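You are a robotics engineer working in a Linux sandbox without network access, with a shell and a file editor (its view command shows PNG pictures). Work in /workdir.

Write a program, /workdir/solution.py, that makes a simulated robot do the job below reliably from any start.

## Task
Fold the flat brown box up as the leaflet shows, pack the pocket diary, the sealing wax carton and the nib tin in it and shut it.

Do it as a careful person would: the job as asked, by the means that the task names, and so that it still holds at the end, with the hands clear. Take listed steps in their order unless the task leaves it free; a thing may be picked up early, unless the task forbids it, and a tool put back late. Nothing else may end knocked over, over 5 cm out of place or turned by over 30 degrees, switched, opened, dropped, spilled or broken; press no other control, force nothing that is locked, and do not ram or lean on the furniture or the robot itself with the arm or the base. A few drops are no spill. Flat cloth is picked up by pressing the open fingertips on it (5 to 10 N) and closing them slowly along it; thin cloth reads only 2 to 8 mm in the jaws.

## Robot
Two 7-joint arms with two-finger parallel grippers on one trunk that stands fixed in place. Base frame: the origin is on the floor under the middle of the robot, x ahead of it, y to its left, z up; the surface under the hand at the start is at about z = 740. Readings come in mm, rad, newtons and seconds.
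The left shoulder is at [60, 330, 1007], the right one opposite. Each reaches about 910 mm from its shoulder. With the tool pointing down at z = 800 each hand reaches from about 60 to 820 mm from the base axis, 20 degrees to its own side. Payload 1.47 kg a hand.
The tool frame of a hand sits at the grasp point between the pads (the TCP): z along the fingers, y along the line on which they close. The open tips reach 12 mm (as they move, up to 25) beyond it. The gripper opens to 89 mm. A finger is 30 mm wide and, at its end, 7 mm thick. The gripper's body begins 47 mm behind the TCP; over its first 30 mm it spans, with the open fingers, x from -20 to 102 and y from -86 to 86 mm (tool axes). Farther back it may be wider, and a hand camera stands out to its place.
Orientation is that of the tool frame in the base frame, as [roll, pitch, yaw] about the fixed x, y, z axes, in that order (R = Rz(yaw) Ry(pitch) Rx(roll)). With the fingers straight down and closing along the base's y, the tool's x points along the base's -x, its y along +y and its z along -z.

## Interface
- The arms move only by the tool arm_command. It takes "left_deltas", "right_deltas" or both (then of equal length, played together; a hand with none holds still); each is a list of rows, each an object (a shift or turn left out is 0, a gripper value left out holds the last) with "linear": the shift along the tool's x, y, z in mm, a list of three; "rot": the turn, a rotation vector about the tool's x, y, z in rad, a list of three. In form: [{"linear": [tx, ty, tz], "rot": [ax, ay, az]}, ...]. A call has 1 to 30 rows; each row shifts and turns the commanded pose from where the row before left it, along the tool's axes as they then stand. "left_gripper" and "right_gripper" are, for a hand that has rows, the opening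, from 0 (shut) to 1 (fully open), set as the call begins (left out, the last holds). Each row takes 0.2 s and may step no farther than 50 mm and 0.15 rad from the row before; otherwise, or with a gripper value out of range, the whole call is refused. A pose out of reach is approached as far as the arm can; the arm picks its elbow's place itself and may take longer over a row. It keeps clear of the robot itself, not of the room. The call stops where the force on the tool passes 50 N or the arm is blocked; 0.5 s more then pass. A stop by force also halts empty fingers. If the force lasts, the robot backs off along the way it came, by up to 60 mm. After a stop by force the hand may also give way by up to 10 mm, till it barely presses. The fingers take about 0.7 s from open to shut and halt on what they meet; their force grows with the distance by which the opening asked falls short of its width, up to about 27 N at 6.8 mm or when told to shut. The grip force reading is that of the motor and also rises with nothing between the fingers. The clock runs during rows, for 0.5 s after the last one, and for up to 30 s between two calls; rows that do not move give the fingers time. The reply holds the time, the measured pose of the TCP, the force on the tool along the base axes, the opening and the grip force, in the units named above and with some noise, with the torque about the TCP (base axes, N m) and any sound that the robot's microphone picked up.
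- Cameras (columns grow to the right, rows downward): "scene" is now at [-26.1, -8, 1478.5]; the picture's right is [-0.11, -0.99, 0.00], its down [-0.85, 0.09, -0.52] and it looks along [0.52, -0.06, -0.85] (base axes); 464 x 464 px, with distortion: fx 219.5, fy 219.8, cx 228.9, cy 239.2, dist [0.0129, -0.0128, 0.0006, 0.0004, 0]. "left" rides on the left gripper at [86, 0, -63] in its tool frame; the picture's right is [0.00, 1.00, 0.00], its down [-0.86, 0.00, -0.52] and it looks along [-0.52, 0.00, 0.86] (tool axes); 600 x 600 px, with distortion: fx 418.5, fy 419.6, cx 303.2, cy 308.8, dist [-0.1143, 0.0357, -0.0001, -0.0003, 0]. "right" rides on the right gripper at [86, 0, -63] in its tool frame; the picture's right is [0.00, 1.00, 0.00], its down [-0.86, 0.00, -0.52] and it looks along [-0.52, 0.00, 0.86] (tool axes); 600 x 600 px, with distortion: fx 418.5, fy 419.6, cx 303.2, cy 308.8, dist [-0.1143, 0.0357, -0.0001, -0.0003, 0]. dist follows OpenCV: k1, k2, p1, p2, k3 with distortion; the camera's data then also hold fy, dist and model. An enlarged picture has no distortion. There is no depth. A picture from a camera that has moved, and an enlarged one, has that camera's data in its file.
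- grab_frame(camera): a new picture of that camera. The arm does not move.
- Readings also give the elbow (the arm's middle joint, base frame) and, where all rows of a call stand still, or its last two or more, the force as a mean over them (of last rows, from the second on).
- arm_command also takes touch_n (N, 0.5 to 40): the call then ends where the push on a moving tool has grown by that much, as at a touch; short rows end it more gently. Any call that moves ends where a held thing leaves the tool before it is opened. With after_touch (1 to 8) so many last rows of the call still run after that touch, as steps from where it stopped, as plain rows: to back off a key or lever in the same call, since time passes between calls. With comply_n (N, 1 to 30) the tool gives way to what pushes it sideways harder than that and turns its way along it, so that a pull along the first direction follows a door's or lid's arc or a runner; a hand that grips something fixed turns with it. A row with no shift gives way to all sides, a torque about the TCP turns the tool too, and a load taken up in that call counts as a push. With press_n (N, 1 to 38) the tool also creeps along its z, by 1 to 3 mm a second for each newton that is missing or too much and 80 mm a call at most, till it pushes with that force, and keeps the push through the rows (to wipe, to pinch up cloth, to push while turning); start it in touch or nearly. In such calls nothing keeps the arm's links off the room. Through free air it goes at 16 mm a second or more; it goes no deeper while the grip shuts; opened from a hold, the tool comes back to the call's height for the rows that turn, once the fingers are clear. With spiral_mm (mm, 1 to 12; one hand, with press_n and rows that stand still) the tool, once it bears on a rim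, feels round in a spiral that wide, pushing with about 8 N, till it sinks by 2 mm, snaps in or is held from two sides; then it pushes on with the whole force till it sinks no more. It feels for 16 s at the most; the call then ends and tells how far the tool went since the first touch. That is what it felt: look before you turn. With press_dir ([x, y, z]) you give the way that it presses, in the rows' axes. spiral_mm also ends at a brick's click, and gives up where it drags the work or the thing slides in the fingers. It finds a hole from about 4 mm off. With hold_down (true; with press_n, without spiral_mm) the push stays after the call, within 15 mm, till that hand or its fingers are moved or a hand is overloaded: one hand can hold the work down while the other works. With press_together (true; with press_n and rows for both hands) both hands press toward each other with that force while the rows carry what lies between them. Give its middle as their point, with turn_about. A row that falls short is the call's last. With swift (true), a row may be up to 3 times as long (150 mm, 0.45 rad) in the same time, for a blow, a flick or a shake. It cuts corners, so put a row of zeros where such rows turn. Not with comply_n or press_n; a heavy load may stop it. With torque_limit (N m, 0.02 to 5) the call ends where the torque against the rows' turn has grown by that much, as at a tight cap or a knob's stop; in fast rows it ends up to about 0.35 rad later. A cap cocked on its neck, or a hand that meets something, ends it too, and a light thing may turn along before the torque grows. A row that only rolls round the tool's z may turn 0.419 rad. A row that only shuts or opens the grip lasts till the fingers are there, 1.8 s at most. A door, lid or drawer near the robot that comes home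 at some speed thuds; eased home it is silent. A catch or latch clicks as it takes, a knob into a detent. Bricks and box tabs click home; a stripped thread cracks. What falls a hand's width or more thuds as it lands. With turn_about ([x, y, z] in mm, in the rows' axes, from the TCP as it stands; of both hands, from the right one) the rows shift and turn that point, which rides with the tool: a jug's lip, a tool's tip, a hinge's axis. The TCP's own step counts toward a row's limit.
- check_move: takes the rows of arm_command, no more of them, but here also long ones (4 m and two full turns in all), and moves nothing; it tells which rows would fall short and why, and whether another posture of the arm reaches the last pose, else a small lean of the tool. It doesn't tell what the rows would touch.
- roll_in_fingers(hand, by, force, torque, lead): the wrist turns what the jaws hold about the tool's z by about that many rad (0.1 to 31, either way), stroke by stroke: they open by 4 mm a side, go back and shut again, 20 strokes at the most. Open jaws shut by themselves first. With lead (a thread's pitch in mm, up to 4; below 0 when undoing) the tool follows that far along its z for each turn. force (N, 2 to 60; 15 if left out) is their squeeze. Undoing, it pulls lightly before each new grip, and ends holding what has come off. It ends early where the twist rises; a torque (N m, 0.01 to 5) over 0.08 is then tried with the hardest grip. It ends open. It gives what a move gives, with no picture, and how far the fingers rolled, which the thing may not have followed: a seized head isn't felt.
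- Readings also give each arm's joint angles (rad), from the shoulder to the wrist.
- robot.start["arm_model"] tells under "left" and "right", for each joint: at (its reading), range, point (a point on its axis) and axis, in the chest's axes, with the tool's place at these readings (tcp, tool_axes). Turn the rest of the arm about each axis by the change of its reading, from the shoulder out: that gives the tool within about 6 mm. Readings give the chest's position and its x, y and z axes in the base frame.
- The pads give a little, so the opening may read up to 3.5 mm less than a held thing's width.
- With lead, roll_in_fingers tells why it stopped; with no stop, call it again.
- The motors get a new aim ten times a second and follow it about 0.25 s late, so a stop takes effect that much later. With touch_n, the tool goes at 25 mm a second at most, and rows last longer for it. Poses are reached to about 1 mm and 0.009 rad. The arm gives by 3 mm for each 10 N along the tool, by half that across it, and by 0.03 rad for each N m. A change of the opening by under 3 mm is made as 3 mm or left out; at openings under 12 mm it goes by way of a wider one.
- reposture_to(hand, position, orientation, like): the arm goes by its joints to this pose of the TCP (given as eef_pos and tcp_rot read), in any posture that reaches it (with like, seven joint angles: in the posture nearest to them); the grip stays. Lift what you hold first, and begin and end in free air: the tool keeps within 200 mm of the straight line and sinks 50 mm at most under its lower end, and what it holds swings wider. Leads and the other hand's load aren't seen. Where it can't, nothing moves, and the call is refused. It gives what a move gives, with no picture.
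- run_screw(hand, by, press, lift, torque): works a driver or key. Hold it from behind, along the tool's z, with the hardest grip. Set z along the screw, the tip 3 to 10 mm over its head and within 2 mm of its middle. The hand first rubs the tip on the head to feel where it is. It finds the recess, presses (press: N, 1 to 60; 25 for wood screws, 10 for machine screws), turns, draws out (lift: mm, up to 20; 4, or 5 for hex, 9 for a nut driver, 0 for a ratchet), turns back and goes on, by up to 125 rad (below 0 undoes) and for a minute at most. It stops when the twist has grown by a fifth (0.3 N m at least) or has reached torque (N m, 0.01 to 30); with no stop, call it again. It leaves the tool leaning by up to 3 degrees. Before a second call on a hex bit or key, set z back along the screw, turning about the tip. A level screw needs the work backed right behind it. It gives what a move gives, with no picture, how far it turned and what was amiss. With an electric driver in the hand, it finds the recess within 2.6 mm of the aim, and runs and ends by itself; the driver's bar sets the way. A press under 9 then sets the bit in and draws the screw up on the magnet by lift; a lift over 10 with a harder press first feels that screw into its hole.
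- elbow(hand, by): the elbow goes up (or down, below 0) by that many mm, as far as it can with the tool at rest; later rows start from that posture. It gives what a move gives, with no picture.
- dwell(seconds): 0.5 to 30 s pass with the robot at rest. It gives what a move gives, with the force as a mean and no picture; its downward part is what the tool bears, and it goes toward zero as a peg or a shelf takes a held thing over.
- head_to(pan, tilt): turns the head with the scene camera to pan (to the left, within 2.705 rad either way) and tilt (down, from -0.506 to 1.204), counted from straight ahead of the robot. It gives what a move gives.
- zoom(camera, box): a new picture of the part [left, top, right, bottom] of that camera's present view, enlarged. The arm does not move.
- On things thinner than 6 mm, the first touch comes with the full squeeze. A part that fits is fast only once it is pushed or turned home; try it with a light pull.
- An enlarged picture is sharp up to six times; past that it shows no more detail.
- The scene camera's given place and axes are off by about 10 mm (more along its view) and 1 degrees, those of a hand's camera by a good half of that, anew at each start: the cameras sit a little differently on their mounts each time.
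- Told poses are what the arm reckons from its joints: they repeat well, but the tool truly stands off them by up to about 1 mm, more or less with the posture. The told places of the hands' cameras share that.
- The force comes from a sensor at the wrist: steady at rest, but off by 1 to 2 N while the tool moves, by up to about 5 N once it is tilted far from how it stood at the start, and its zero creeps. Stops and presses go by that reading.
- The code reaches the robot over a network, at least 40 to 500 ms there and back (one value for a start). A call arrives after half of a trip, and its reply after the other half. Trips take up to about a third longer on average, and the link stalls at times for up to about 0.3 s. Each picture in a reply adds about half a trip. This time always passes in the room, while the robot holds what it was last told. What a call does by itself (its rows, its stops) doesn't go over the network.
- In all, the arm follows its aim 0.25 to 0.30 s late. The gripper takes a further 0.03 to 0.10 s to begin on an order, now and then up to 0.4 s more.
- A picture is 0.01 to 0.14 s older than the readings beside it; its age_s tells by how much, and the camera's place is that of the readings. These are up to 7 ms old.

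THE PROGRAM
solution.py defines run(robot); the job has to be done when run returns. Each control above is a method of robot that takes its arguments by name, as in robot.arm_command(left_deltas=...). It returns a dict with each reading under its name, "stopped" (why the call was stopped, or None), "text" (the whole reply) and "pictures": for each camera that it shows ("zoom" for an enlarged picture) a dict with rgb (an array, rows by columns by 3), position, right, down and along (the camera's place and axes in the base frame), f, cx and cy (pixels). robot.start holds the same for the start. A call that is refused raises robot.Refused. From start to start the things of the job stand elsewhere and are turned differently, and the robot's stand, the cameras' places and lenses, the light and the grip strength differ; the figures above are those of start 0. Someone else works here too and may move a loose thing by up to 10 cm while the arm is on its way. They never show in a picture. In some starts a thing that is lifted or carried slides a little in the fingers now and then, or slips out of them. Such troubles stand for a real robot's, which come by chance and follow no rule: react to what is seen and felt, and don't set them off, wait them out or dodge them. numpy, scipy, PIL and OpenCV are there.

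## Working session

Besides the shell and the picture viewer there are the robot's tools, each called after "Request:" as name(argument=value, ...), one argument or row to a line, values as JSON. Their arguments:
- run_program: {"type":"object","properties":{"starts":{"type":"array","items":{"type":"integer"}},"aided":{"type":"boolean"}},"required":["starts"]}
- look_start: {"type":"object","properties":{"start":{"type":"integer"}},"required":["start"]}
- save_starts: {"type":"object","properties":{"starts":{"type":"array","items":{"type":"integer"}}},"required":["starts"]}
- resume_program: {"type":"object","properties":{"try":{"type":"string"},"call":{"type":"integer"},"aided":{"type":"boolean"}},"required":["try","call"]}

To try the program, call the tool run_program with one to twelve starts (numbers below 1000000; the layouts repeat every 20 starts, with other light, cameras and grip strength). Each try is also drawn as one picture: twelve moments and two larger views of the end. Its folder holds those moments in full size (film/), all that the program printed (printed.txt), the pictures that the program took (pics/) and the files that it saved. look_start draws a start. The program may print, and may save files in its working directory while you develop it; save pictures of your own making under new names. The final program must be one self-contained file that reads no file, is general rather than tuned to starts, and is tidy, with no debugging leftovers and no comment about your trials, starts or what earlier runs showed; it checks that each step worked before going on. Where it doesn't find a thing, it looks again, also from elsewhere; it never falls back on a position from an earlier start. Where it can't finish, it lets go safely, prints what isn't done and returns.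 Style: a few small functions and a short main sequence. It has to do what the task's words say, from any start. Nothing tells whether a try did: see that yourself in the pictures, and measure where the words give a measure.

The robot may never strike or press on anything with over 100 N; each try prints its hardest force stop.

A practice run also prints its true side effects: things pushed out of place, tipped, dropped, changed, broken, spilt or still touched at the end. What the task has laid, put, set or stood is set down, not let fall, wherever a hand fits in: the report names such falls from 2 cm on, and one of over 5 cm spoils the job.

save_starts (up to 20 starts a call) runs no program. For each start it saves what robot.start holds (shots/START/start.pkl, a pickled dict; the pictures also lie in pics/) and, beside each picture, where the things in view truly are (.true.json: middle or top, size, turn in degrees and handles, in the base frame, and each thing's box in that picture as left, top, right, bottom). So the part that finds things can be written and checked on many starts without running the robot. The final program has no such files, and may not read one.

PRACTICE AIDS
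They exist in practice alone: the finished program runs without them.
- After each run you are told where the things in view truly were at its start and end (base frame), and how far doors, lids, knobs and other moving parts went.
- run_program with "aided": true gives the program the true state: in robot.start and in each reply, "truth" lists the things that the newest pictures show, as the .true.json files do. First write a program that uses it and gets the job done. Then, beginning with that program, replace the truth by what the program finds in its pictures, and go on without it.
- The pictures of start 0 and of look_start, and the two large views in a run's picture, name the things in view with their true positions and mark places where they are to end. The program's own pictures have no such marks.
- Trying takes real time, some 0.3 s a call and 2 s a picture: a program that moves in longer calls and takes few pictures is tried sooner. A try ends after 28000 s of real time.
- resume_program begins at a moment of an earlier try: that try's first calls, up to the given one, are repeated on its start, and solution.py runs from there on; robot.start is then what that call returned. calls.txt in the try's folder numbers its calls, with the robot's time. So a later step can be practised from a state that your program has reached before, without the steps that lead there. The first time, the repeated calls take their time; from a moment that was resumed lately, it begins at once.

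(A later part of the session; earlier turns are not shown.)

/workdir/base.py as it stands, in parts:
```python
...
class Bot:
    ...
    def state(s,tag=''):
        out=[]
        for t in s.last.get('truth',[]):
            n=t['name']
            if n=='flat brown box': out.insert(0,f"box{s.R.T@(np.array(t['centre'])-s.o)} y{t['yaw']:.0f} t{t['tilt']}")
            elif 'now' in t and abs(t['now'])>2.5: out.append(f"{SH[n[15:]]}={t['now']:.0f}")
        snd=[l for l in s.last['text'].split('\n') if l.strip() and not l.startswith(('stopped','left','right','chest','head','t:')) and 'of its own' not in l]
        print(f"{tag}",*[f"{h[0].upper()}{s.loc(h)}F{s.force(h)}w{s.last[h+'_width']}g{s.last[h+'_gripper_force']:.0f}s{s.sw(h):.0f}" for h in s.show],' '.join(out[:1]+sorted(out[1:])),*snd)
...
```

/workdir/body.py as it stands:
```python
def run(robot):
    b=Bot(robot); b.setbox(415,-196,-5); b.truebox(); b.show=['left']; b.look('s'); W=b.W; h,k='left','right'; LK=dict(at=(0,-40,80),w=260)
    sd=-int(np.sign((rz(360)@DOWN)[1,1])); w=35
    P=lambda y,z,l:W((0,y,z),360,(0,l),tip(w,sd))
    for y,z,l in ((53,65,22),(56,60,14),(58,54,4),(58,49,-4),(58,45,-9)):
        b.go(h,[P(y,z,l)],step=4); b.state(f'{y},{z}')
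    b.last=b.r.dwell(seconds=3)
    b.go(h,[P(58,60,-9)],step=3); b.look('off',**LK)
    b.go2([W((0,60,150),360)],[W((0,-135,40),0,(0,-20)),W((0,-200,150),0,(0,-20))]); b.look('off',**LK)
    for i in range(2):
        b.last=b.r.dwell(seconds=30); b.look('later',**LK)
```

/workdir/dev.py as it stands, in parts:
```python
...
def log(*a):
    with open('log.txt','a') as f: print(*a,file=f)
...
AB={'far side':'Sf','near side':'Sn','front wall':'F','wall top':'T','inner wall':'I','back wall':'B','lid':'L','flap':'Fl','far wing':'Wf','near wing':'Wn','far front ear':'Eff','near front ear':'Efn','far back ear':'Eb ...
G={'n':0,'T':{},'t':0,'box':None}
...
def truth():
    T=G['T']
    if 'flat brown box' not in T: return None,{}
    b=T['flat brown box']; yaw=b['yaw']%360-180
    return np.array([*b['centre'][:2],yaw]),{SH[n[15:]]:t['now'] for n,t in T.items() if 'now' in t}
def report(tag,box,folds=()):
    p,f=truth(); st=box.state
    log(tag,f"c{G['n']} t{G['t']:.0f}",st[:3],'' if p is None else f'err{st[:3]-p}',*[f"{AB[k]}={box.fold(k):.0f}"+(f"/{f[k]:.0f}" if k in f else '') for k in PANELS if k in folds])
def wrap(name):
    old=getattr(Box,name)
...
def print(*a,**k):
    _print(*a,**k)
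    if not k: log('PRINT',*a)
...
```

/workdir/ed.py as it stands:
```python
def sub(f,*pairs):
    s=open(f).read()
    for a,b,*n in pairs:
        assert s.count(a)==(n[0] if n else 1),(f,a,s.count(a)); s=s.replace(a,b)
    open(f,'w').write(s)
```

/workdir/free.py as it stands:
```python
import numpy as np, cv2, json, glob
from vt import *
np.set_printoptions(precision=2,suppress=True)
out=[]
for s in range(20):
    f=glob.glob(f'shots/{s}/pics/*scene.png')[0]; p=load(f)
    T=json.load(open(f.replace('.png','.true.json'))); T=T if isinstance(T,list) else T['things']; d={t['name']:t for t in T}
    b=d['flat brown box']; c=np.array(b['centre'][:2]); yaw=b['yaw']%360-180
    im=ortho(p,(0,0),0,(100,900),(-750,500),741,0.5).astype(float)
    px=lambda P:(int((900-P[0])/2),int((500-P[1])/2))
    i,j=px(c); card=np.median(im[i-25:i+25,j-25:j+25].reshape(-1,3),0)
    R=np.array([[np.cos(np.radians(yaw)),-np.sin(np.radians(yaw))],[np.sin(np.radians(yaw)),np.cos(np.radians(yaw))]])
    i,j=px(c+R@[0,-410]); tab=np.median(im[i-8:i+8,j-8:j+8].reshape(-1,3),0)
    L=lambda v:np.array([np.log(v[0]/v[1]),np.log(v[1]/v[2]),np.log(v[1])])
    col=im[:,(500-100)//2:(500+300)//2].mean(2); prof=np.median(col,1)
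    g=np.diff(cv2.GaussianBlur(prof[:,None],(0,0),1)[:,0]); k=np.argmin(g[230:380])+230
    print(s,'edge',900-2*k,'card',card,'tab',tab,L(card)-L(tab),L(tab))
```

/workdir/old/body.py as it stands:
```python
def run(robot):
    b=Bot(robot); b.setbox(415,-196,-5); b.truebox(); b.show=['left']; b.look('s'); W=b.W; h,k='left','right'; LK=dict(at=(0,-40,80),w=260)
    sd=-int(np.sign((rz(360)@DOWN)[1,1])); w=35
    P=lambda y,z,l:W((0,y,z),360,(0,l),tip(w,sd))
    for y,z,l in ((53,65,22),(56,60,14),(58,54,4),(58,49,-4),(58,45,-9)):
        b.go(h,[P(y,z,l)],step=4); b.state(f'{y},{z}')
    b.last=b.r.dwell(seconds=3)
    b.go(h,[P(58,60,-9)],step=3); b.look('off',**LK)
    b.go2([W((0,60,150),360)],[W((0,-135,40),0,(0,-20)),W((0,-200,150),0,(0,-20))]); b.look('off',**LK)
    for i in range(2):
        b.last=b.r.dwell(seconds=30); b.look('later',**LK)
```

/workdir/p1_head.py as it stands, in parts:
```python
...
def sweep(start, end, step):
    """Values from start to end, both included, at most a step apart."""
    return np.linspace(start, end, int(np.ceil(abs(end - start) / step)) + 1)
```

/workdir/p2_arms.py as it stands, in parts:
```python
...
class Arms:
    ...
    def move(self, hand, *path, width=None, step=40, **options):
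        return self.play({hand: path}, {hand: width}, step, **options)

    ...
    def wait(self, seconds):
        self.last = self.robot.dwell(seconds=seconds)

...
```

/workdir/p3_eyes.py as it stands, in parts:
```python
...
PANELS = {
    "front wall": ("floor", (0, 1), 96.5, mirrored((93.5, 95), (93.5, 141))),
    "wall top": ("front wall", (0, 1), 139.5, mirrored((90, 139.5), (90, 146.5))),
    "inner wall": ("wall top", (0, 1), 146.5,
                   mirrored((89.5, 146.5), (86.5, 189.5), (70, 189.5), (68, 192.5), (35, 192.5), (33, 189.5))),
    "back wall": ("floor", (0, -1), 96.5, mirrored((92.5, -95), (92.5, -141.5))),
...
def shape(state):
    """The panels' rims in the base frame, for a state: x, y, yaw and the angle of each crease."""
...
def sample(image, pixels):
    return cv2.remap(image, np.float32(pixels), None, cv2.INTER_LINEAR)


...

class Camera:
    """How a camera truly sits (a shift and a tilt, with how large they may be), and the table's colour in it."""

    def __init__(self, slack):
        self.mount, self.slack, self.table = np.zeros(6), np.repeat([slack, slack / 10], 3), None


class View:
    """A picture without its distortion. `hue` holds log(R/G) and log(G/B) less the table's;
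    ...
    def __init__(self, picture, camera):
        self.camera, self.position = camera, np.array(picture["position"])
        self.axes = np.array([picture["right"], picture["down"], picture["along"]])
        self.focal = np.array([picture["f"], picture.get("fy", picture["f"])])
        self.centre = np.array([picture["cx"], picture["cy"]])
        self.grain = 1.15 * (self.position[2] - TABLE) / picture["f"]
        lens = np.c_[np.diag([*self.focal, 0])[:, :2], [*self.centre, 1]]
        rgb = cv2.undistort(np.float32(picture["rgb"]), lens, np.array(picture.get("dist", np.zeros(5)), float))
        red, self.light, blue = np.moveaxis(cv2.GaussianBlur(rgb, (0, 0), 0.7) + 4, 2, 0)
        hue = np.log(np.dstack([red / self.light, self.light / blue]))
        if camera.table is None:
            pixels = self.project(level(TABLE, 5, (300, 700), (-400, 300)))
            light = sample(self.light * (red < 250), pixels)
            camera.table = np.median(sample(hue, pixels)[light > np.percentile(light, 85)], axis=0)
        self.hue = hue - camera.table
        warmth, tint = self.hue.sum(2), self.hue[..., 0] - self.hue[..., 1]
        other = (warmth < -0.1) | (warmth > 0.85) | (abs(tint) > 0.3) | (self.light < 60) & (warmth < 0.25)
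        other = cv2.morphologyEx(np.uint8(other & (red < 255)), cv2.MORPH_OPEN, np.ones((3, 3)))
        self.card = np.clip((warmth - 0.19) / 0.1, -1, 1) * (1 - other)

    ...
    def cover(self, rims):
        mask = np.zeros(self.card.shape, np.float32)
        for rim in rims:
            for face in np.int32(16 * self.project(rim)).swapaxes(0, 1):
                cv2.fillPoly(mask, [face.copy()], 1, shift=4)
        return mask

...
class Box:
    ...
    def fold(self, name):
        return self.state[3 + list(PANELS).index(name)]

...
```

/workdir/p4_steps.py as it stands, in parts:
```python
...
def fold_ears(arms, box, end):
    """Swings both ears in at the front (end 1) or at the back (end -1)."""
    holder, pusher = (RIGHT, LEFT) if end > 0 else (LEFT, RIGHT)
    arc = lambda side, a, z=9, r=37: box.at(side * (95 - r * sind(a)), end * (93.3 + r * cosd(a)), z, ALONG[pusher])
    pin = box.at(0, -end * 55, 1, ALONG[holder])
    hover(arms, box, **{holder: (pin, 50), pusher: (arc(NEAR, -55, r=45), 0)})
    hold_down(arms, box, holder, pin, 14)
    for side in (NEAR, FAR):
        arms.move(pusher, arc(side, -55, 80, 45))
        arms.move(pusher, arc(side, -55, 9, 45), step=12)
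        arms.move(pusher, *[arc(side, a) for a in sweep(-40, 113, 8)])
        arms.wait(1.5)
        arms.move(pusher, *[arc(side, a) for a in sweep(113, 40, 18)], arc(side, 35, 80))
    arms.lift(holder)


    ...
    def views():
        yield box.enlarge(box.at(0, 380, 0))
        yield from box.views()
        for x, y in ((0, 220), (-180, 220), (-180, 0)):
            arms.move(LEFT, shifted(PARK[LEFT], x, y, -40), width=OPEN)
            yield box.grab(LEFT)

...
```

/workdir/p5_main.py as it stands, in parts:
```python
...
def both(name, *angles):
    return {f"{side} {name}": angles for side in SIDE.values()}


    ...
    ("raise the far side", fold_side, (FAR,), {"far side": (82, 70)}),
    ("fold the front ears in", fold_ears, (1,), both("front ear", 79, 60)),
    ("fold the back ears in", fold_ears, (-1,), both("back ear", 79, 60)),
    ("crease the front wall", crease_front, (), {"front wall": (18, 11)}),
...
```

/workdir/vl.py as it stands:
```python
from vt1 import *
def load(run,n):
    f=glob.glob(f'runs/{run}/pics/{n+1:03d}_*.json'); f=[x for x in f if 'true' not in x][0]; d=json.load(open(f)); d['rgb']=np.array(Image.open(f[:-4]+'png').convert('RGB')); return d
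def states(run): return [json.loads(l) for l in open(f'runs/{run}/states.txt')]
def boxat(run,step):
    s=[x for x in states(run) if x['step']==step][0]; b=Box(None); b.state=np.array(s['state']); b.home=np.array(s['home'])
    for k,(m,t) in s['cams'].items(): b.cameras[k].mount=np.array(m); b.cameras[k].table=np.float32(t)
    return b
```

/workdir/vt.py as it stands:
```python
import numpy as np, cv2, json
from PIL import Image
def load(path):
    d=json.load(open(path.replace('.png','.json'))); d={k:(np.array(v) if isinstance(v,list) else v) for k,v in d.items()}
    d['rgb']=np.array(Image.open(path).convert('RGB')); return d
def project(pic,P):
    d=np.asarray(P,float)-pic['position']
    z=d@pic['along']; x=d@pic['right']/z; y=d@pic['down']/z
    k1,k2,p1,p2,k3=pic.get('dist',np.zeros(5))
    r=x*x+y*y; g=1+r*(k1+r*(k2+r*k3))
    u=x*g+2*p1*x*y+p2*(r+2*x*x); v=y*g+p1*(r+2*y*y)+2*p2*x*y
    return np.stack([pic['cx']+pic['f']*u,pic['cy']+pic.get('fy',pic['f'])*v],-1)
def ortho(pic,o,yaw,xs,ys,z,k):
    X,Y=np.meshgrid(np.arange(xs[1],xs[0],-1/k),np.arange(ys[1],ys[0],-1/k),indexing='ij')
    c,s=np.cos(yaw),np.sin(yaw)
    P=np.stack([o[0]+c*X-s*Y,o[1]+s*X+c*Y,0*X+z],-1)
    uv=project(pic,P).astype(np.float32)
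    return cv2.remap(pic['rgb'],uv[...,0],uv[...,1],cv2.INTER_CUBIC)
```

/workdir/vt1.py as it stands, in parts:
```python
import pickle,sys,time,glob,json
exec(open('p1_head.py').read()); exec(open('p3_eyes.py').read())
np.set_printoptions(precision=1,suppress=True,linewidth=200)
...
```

```bash
cd /workdir && python3 - <<'E'
from ed import sub
sub('p3_eyes.py',('''class Camera:
''','''def table_hue(hues):
    """The table's hue in a camera, from pixels that mostly show table or card: the two differ by a known step."""
    def matches(warmth):
        as_table = hues - np.outer(hues.sum(1) > warmth + 0.15, (0.135, 0.17))
        return as_table[abs(as_table.sum(1) - warmth) < 0.06]

    best = max(np.arange(0.1, 0.6, 0.02), key=lambda warmth: len(matches(warmth)) * (1 - abs(warmth - 0.34)))
    return np.float32(np.median(matches(best), axis=0))


class Camera:
'''),
('''            camera.table = np.median(sample(hue, pixels)[light > np.percentile(light, 85)], axis=0)
''','''            camera.table = table_hue(sample(hue, pixels)[light > 0.6 * np.percentile(light, 95)])
'''))
E
cat > /tmp/col2.py <<'E'
import sys; sys.path.insert(0,'/workdir')
from vl import *
np.set_printoptions(precision=2)
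D=[]
for run in sorted(r.split('/')[1] for r in glob.glob('runs/04[124]_*')):
    b=boxat(run,0); names=sorted(glob.glob(f'runs/{run}/pics/*.json'))
    k=[n for n in names if 'zoom' in n][0]; n=int(k.split('/')[-1][:3])-1
    for i,cam in ((-1,'scene'),(1,'right'),(2,'left')):
        c=b.cameras[cam]; old=c.table; c.table=None; v=View(load(run,n+i),c)
        m=cv2.erode(v.cover(shape(b.state)),np.ones((5,5)))>0
        w=np.median(v.hue[m].sum(1)); D.append(np.r_[c.table-old,w])
        if abs(c.table-old).max()>0.015 or abs(w-0.305)>0.02: print(run,cam,old,c.table,round(w,3))
D=np.array(D); print(np.median(D,0)*100,D.min(0),D.max(0))
for s in range(20):
    S=pickle.load(open(f'shots/{s}/start.pkl','rb')); o=[]
    for cam in ('scene','right','left'):
        c=Camera(6); View(S['pictures'][cam],c); o.append(c.table)
    print(s,*o,end='; ')
E
python3 /tmp/col2.py
```

```text
041_start27 scene [0.05 0.2 ] [0.07 0.21] 0.308
041_start27 right [0.12 0.22] [0.1 0.2] 0.308
041_start27 left [0.09 0.23] [0.11 0.24] 0.31
042_start22 right [0.12 0.25] [0.1  0.22] 0.3
042_start35 left [0.1  0.24] [0.09 0.23] 0.274
044_start45 right [0.29 0.4 ] [0.16 0.25] 0.301
044_start57 right [0.22 0.38] [0.1  0.22] 0.303
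044_start57 left [0.11 0.24] [0.09 0.22] 0.291
[ 0.13  0.13 30.75] [-0.12 -0.15  0.27] [0.02 0.01 0.32]
0 [0.11 0.21] [0.14 0.24] [0.15 0.24]; 1 [0.09 0.23] [0.09 0.21] [0.14 0.27]; 2 [0.11 0.2 ] [0.1  0.21] [0.09 0.21]; 3 [0.1  0.24] [0.09 0.22] [0.08 0.23]; 4 [0.19 0.26] [0.09 0.18] [0.1 0.2]; 5 [0.07 0.2 ] [0.06 0.2 ] [0.07 0.21]; 6 [0.08 0.24] [0.12 0.28] [0.09 0.25]; 7 [0.07 0.22] [0.13 0.22] [0.11 0.24]; 8 [0.12 0.19] [0.13 0.22] [0.08 0.24]; 9 [0.08 0.21] [0.14 0.25] [0.09 0.22]; 10 [0.08 0.19] [0.1  0.18] [0.06 0.16]; 11 [0.11 0.22] [0.06 0.2 ] [0.09 0.22]; 12 [0.09 0.23] [0.11 0.24] [0.1  0.23]; 13 [0.11 0.24] [0.09 0.21] [0.08 0.23]; 14 [0.13 0.27] [0.1  0.26] [0.11 0.25]; 15 [0.13 0.25] [0.13 0.28] [0.11 0.21]; 16 [0.08 0.22] [0.12 0.23] [0.11 0.22]; 17 [0.09 0.22] [0.1  0.23] [0.11 0.25]; 18 [0.05 0.19] [0.04 0.18] [0.1  0.21]; 19 [0.13 0.23] [0.12 0.24] [0.1  0.19]; 
```

```bash
cd /workdir && python3 - <<'E'
from ed import sub
sub('p4_steps.py',('''        arms.move(pusher, *[arc(side, a) for a in sweep(-40, 113, 8)])
        arms.wait(1.5)
        arms.move(pusher, *[arc(side, a) for a in sweep(113, 40, 18)], arc(side, 35, 80))
''','''        arms.move(pusher, *[arc(side, a) for a in sweep(-40, 126 + 2 * side, 8)])
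        arms.wait(1.5)
        arms.move(pusher, *[arc(side, a) for a in sweep(118, 40, 16)], arc(side, 35, 80))
'''))
sub('p5_main.py',('both("front ear", 79, 60)','both("front ear", 87, 70)'),('both("back ear", 79, 60)','both("back ear", 87, 70)'))
sub('dev.py',('''    log(tag,f"c{G['n']} t{G['t']:.0f}",st[:3],'' if p is None else f'err{st[:3]-p}',*[f"{AB[k]}={box.fold(k):.0f}"+(f"/{f[k]:.0f}" if k in f else '') for k in PANELS if k in folds])
''','''    log(tag,f"c{G['n']} t{G['t']:.0f}",st[:3],'' if p is None else f'err{st[:3]-p}',*[f"{AB[k]}={box.fold(k):.0f}"+(f"/{f[k]:.0f}" if k in f else '') for k in PANELS if k in folds],*(['|']+[f"{AB[k]}:{f[k]:.0f}" for k in PANELS if k in f and k not in folds and abs(f[k])>3] if tag=='LOOK' else []))
def peek(arms,box,tag,keys='F T I Eff Efn Sf Sn'):
    G['T']={}; box.views(); p,f=truth(); log('  peek',tag,f'err{box.state[:3]-p}' if p is not None else '',*[f"{AB[k]}:{f[k]:.0f}" for k in PANELS if k in f and AB[k] in keys.split()])
'''))
E
cp runs/044_start59/states.txt /tmp/states59.txt; ./mk 7 044_start59 5
```

```text
{"step": 5, "call": 144, "stat
```

Request:
resume_program(
  try="044_start59",
  call=144,
  aided=true,
)

```text
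start 59: the program ran to its end; ended at 363 s after 88 calls; force stops 0; side effects: none; picture: runs/045_start59/film.png
truly, at the start (base frame, mm): flat brown box middle [420.0, -126.0, 741.0], turned 177.0 degrees; pocket diary middle [342.0, 218.0, 752.0], turned 92.0 degrees; flat brown box inside top [420.0, -128.0, 743.0], turned 177.0 degrees; sealing wax carton middle [417.0, 220.0, 752.0], turned 92.0 degrees; nib tin middle [486.0, 222.0, 752.0], turned 92.0 degrees; green cloth middle [673.0, 350.0, 761.0], its own corners [[708.0, 266.0, 763.0], [582.0, 306.0, 743.0], [641.0, 326.0, 783.0], [766.0, 337.0, 741.0]], 30% lying open; order tray middle [414.0, 220.0, 745.0], turned 92.0 degrees; flat brown box back wall middle [414.0, -244.0, 741.0], turned to -0.0 degrees (shut 90.0, open 0.0); flat brown box left side middle [533.0, -132.0, 741.0], turned to 0.0 degrees (shut 90.0, open 0.0); flat brown box left back ear middle [527.0, -249.0, 741.0], turned to 0.0 degrees (shut 90.0, open 0.0); flat brown box right side middle [307.0, -121.0, 741.0], turned to 0.0 degrees (shut 90.0, open 0.0); flat brown box right back ear middle [302.0, -238.0, 741.0], turned to 0.0 degrees (shut 90.0, open 0.0); flat brown box front wall middle [426.0, -8.0, 741.0], turned to -0.0 degrees (shut 90.0, open 0.0); flat brown box lid middle [409.0, -357.0, 741.0], turned to 0.0 degrees (shut 90.0, open 0.0); flat brown box wall top middle [428.0, 17.0, 741.0], turned to 0.0 degrees (shut 90.0, open 0.0); flat brown box left front ear middle [539.0, -12.0, 741.0], turned to -0.0 degrees (shut 90.0, open 0.0)
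truly, at the end (base frame, mm): flat brown box middle [411.0, -152.0, 741.0], turned 180.0 degrees; pocket diary middle [342.0, 218.0, 752.0], turned 92.0 degrees; flat brown box inside top [411.0, -153.0, 743.0], turned 180.0 degrees; sealing wax carton middle [417.0, 220.0, 752.0], turned 92.0 degrees; nib tin middle [486.0, 222.0, 752.0], turned 92.0 degrees; leaflet middle [713.0, -32.0, 873.0], turned -91.0 degrees; flat brown box left back ear middle [480.0, -246.0, 765.0], turned to 87.5 degrees (shut 90.0, open 0.0); flat brown box left front ear middle [478.0, -55.0, 765.0], turned to 83.7 degrees (shut 90.0, open 0.0); flat brown box inner wall middle [412.0, 12.0, 764.0], turned to 0.0 degrees (shut 90.0, open 0.0); flat brown box left side middle [504.0, -152.0, 763.0], turned to 85.6 degrees (shut 90.0, open 0.0); flat brown box wall top middle [412.0, -11.0, 756.0], turned to 0.1 degrees (shut 90.0, open 0.0); flat brown box front wall middle [411.0, -34.0, 748.0], turned to 18.8 degrees (shut 90.0, open 0.0); flat brown box left lid wing middle [514.0, -386.0, 742.0], turned to 1.4 degrees (shut 90.0, open 0.0); flat brown box back wall middle [411.0, -270.0, 742.0], turned to 0.9 degrees (shut 90.0, open 0.0); flat brown box right front ear middle [343.0, -58.0, 768.0], turned to 88.7 degrees (shut 90.0, open 0.0); flat brown box right back ear middle [339.0, -245.0, 767.0], turned to 88.6 degrees (shut 90.0, open 0.0)
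truly, parts that move: flat brown box back wall turns from 90 (shut) to 0 (open) degrees: -0 at the start, -0 to 15.3 on the way, 0.9 at the end; flat brown box left side turns from 90 (shut) to 0 (open) degrees: 0 at the start, 0 to 142.9 on the way, 85.6 at the end; flat brown box left back ear turns from 90 (shut) to 0 (open) degrees: 0 at the start, -19.6 to 158.6 on the way, 87.5 at the end; flat brown box right side turns from 90 (shut) to 0 (open) degrees: 0 at the start, 0 to 138.1 on the way, 79.2 at the end; flat brown box right back ear turns from 90 (shut) to 0 (open) degrees: 0 at the start, -7.8 to 160.2 on the way, 88.6 at the end; flat brown box front wall turns from 90 (shut) to 0 (open) degrees: -0 at the start, -0 to 48.2 on the way, 18.8 at the end; flat brown box lid turns from 90 (shut) to 0 (open) degrees: 0 at the start, -1.1 to 0 on the way, -1.1 at the end; flat brown box wall top turns from 90 (shut) to 0 (open) degrees: 0 at the start, 0 to 0.1 on the way, 0.1 at the end
The box is folded, packed and shut.
```

```bash
cd /workdir && cut -c1-200 runs/045_start59/log.txt | grep "LOOK\|STEP\|PRINT\|ERR"; tail -3 runs/045_start59/calls.txt; cat runs/045_start59/states.txt | cut -c1-250; grep -n "half\|thick" body.py free.py steps.py | head
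```

```text
STEP 5 fold_ears(1,) c145
LOOK c175 t280 [ 410.5 -148.3    0. ] err[-2.5  0.7  0. ] Efn=83/90 Eff=84/84 | Sf:81 Ebf:-8
STEP 6 fold_ears(-1,) c175
LOOK c204 t326 [ 410.4 -149.4    0.1] err[-2.6  0.6  0.1] Ebn=87/89 Ebf=88/88 | Sf:83 Efn:90 Eff:84
STEP 7 crease_front() c204
LOOK c232 t362 [ 408.9 -150.8    0.2] err[-2.1  1.2  0.2] F=18/19 | Sf:86 Efn:89 Eff:84 Ebn:89 Ebf:88
PRINT The box is folded, packed and shut.
230 362.6 s zoom
231 362.6 s grab_frame
232 362.8 s grab_frame
{"step": 5, "call": 145, "state": [409.16, -148.98, -0.07, 0.0, 0.0, 0.0, 0.0, 0.0, 0.0, 0.0, 0.0, 82.85, 85.12, 0.0, 0.0, 0.0, 0.0], "home": [400.0, -150.0, 0.0], "cams": {"scene": [[7.343, -4.171, -16.783, -0.809, 0.998, 0.471], [0.1076999977231025
{"step": 6, "call": 175, "state": [410.46, -148.35, 0.04, 0.0, 0.0, 0.0, 0.0, 0.0, 0.0, 0.0, 0.0, 82.85, 85.12, 83.43, 83.69, 0.0, 0.0], "home": [400.0, -150.0, 0.0], "cams": {"scene": [[7.343, -4.171, -16.783, -0.809, 0.998, 0.471], [0.1076999977231
{"step": 7, "call": 204, "state": [410.38, -149.37, 0.08, 0.0, 0.0, 0.0, 0.0, 0.0, 0.0, 0.0, 0.0, 82.85, 85.12, 83.43, 83.69, 87.1, 88.39], "home": [400.0, -150.0, 0.0], "cams": {"scene": [[7.343, -4.171, -16.783, -0.809, 0.998, 0.471], [0.1076999977
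```

```bash
cd /workdir && ls && wc -l p*.py dev.py && cat mk mkfinal
```

```text
base.py
body.py
dev.py
ed.py
exp.py
free.py
free2.py
kin.py
mk
mkfinal
mock.py
mont.py
mx
old
p1_head.py
p2_arms.py
p3_eyes.py
p4_steps.py
p5_main.py
pics
runs
shots
show_truth.py
showlook.py
solution.py
start0
steps.py
t1.py
t2.py
vl.py
vt.py
vt1.py
vt2.py
vt3.py
vt4.py
vt5.py
vt6.py
vt7.py
vt8.py
   68 p1_head.py
  136 p2_arms.py
  293 p3_eyes.py
  355 p4_steps.py
   93 p5_main.py
   85 dev.py
 1030 total
#!/bin/bash
# ./mk [LAST [RUN STEP [extra.py]]]
cd /workdir; cat p1_head.py p2_arms.py p3_eyes.py p4_steps.py p5_main.py dev.py $4 > solution.py; echo "LAST=${1:-99}" >> solution.py
if [ -n "$2" ]; then L=$(grep "\"step\": $3," runs/$2/states.txt | head -1); echo "RESUME=$L" >> solution.py; echo $L | cut -c1-30; else echo "RESUME=None" >> solution.py; fi
python3 -c "import solution"
#!/bin/bash
cd /workdir; cat p1_head.py p2_arms.py p3_eyes.py p4_steps.py p5_main.py > solution.py; python3 -c "import solution"; wc -l solution.py
```

```bash
cd /workdir && cat p1_head.py p2_arms.py
```

```text
"""Folds the flat mailer box, packs the three things in it and shuts it.

Box frame: origin on the table under the middle of the box's floor, X away from the
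robot, Y toward the front wall, z up. A hand's pose is [x, y, z, yaw, lean_x, lean_y]:
the place of its shut fingertips, the heading of the tool's x, and how far the wrist
leans out of the vertical toward x and y. Lengths are in mm and angles in degrees.
"""
from contextlib import suppress

import cv2
import numpy as np
from scipy.optimize import least_squares
from scipy.spatial.transform import Rotation

TABLE = 740.0
TIP = 24.4                      # from the TCP to the end of the shut fingers
OPEN = 88.8
LEFT, RIGHT = "left", "right"
NEAR, FAR = -1, 1
SIDE = {NEAR: "near", FAR: "far"}
ALONG = {LEFT: 360, RIGHT: 0}   # yaws at which the jaws close along the box's Y
ACROSS = {LEFT: 270, RIGHT: 90}  # and along its X
PARK = {LEFT: np.array([540., 60, 1020, 360, 0, 0]), RIGHT: np.array([560., -260, 1030, 0, 0, 0])}
ELBOW_OUT = {LEFT: [-0.44, 0.6, 1.35, 1.47, -0.59, 1.53, 0.89], RIGHT: [-1.09, 0.56, 1.6, 1.66, -0.56, 1.51, 0.55]}
BEST_REACH = (400, -150)
ATTEMPTS = 4

# name: (length, width, the height at which its colour shows, its place in the box, its test on a view's hue)
THINGS = {
    "pocket diary": (78, 52, 18, (-26, -48), lambda red, yellow: red - yellow > 0.45),
    "sealing wax carton": (90, 30, 15, (-22, 50), lambda red, yellow: (yellow - red > 0.2) & (red < -0.1)),
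    "nib tin": (56, 36, 14, (40, 3), lambda red, yellow: (yellow - red > 0.3) & (red > -0.05)),
}


class Trouble(Exception):
    """A step did not go as it should."""


def sind(angle):
    return np.sin(np.radians(angle))


def cosd(angle):
    return np.cos(np.radians(angle))


def turn(axis, angle):
    return Rotation.from_rotvec(np.multiply(axis, angle), degrees=True).as_matrix()


def spin(angle):
    return turn((0, 0, 1), angle)


def attitude(yaw, lean_x, lean_y):
    return turn((-lean_y, lean_x, 0), 1) @ spin(yaw) @ np.diag([1., -1, -1])


def shifted(pose, x=0, y=0, z=0):
    return pose + [x, y, z, 0, 0, 0]


def sweep(start, end, step):
    """Values from start to end, both included, at most a step apart."""
    return np.linspace(start, end, int(np.ceil(abs(end - start) / step)) + 1)


# ---------------------------------------------------------------- arms

class Arms:
    """Moves the hands through poses, keeping track of what each was last told."""

    def __init__(self, robot):
        self.robot, self.last, self.held = robot, robot.start, {}
        self.aim = {hand: self.pose(hand, PARK[hand][3]) for hand in PARK}

    def pose(self, hand, near_yaw):
        axes = Rotation.from_euler("xyz", self.last[hand + "_tcp_rot"]).as_matrix()
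        out = -axes[:2, 2]
        lean = out / max(np.hypot(*out), 1e-9) * np.degrees(np.arctan2(np.hypot(*out), -axes[2, 2]))
        heading = turn((lean[1], -lean[0], 0), 1) @ axes[:, 0]
        yaw = np.degrees(np.arctan2(heading[1], heading[0]))
        yaw += 360 * round((near_yaw - yaw) / 360)
        return np.r_[self.last[hand + "_eef_pos"] + TIP * axes[:, 2], yaw, lean]

    def width(self, hand):
        return self.last[hand + "_width"]

    def force(self, hand):
        return np.array(self.last[hand + "_wrist_force"])

    @staticmethod
    def divide(start, path, step):
        poses = []
        for a, b in zip([start, *path], path):
            d = b - a
            count = int(max(np.linalg.norm(d[:3]) / step, (abs(d[3]) + np.hypot(*d[4:])) / 7.5) - 1e-6) + 1
            poses += list(np.linspace(a, b, count + 1)[1:])
        return poses

    @staticmethod
    def row(a, b):
        was, now = attitude(*a[3:]), attitude(*b[3:])
        shift = b[:3] - a[:3] - TIP * (now[:, 2] - was[:, 2])
        return {"linear": (was.T @ shift).tolist(), "rot": Rotation.from_matrix(was.T @ now).as_rotvec().tolist()}

    def settle(self, hand, poses, stopped):
        """Notes where the next rows begin: at the last pose, unless the hand was stopped or has fallen short of it."""
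        pose = self.pose(hand, poses[len(poses) // 2][3])
        off = abs(poses[-1] - pose)
        arrived = off[3:].max() < 2.5 and off[:3].max() < (25 if np.linalg.norm(self.force(hand)) > 2.5 else 7)
        self.aim[hand] = poses[-1] if arrived and not stopped else pose
        return off[:3].max()

    def play(self, paths, widths, step=40, **options):
        """Runs each hand's path, all at once; tells whether a touch ended it."""
        todo = {hand: self.divide(self.aim[hand], path, step) for hand, path in paths.items()}
        grips = {hand + "_gripper": w / OPEN for hand, w in widths.items() if w is not None}
        self.held = {hand: width for hand, width in self.held.items() if widths.get(hand) is None}
        count = max(map(len, todo.values()))
        todo = {hand: poses + poses[-1:] * (count - len(poses)) for hand, poses in todo.items()}
        for first in range(0, count, 30):
            part = {hand: [self.aim[hand], *poses[first:first + 30]] for hand, poses in todo.items()}
            rows = {hand + "_deltas": list(map(self.row, poses, poses[1:])) for hand, poses in part.items()}
            self.last = self.robot.arm_command(**rows, **grips, **options)
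            why = self.last["stopped"]
            short = max(self.settle(hand, poses, why or "press_n" in options) for hand, poses in part.items())
            if any(self.width(hand) < width / 2 for hand, width in self.held.items()):
                raise Trouble("what was held has slipped out of the fingers")
            if why and "held thing" in why:
                done = first + (int(why.split()[3].strip(":")) if "in row" in why else 30) - 1
                return self.play({h: p[min(done, count - 1):] for h, p in todo.items()}, widths, step, **options)
            if why and "touch_n" in options and "changed by as much" in why:
                return True
            if why or short > 40:
                raise Trouble(why or "an arm does not get where it should")
        return False

    def move(self, hand, *path, width=None, step=40, **options):
        return self.play({hand: path}, {hand: width}, step, **options)

    def grip(self, hand, width):
        self.move(hand, self.aim[hand], self.aim[hand], width=width)

    def grasp(self, hand, least=1, most=6):
        """Shuts the jaws on something of a known thickness, by default one layer of card."""
        self.grip(hand, 0)
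        self.held[hand] = self.width(hand)
        if not least < self.width(hand) < most:
            raise Trouble(f"the {hand} jaws read {self.width(hand)} mm, not {least} to {most}")

    def wait(self, seconds):
        self.last = self.robot.dwell(seconds=seconds)

    def touch(self, hand, pose, newtons=3):
        """Comes down on whatever is at the pose."""
        self.move(hand, shifted(pose, z=12), step=15)
        if not self.move(hand, shifted(pose, z=-12), step=2, touch_n=newtons):
            raise Trouble(f"the {hand} hand touched nothing")

    def pin(self, hand, pose, newtons):
        """Holds the work down at the pose until that hand moves again."""
        self.touch(hand, pose)
        for push in [newtons] if newtons <= 20 else [0.6 * newtons, newtons]:
            down = -attitude(*self.aim[hand][3:])[2]
            self.move(hand, *[self.aim[hand]] * 4, press_n=push, hold_down=True, press_dir=down.tolist())

    def lift(self, hand, x=0, y=0, z=60):
        """Eases off what the hand presses on, then rises."""
        self.move(hand, shifted(self.aim[hand], 0.3 * x, 0.3 * y, 21), step=3)
        self.move(hand, shifted(self.aim[hand], 0.7 * x, 0.7 * y, z - 21))

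    def let_go(self):
        """Sets down or releases whatever is held, and draws the hands back."""
        for hand in list(self.held):
            del self.held[hand]
            if self.width(hand) > 15:
                self.move(hand, np.r_[self.aim[hand][:2], TABLE, self.aim[hand][3:]], step=3, touch_n=3)
            self.grip(hand, min(self.width(hand) + 16, OPEN))
        for hand in PARK:
            if self.aim[hand][2] < TABLE + 250:
                back = shifted(self.aim[hand], *-80 * attitude(*self.aim[hand][3:])[:, 2])
                self.move(hand, back, shifted(back, z=50), step=10)

    def park(self, hands=(RIGHT, LEFT)):
        """Raises the hands to where their cameras overlook the table, elbows out."""
        self.play({hand: [shifted(self.aim[hand], z=max(TABLE + 140 - self.aim[hand][2], 0))] for hand in hands}, {})
        with suppress(Trouble):     # what a straight move leaves undone, the change of posture makes up for
            self.play({hand: [PARK[hand]] for hand in hands}, {hand: 0 for hand in hands})
        for hand in hands:
            if np.abs(np.subtract(self.last[hand + "_joint angles"], ELBOW_OUT[hand])).max() > 0.15:
                self.repose(hand)
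            self.aim[hand] = self.pose(hand, PARK[hand][3])

    def repose(self, hand):
        axes = attitude(*PARK[hand][3:])
        with suppress(self.robot.Refused):
            self.last = self.robot.reposture_to(
                hand=hand, position=(PARK[hand][:3] - TIP * axes[:, 2]).tolist(),
                orientation=Rotation.from_matrix(axes).as_euler("xyz").tolist(), like=ELBOW_OUT[hand])
            self.aim[hand] = PARK[hand]
```

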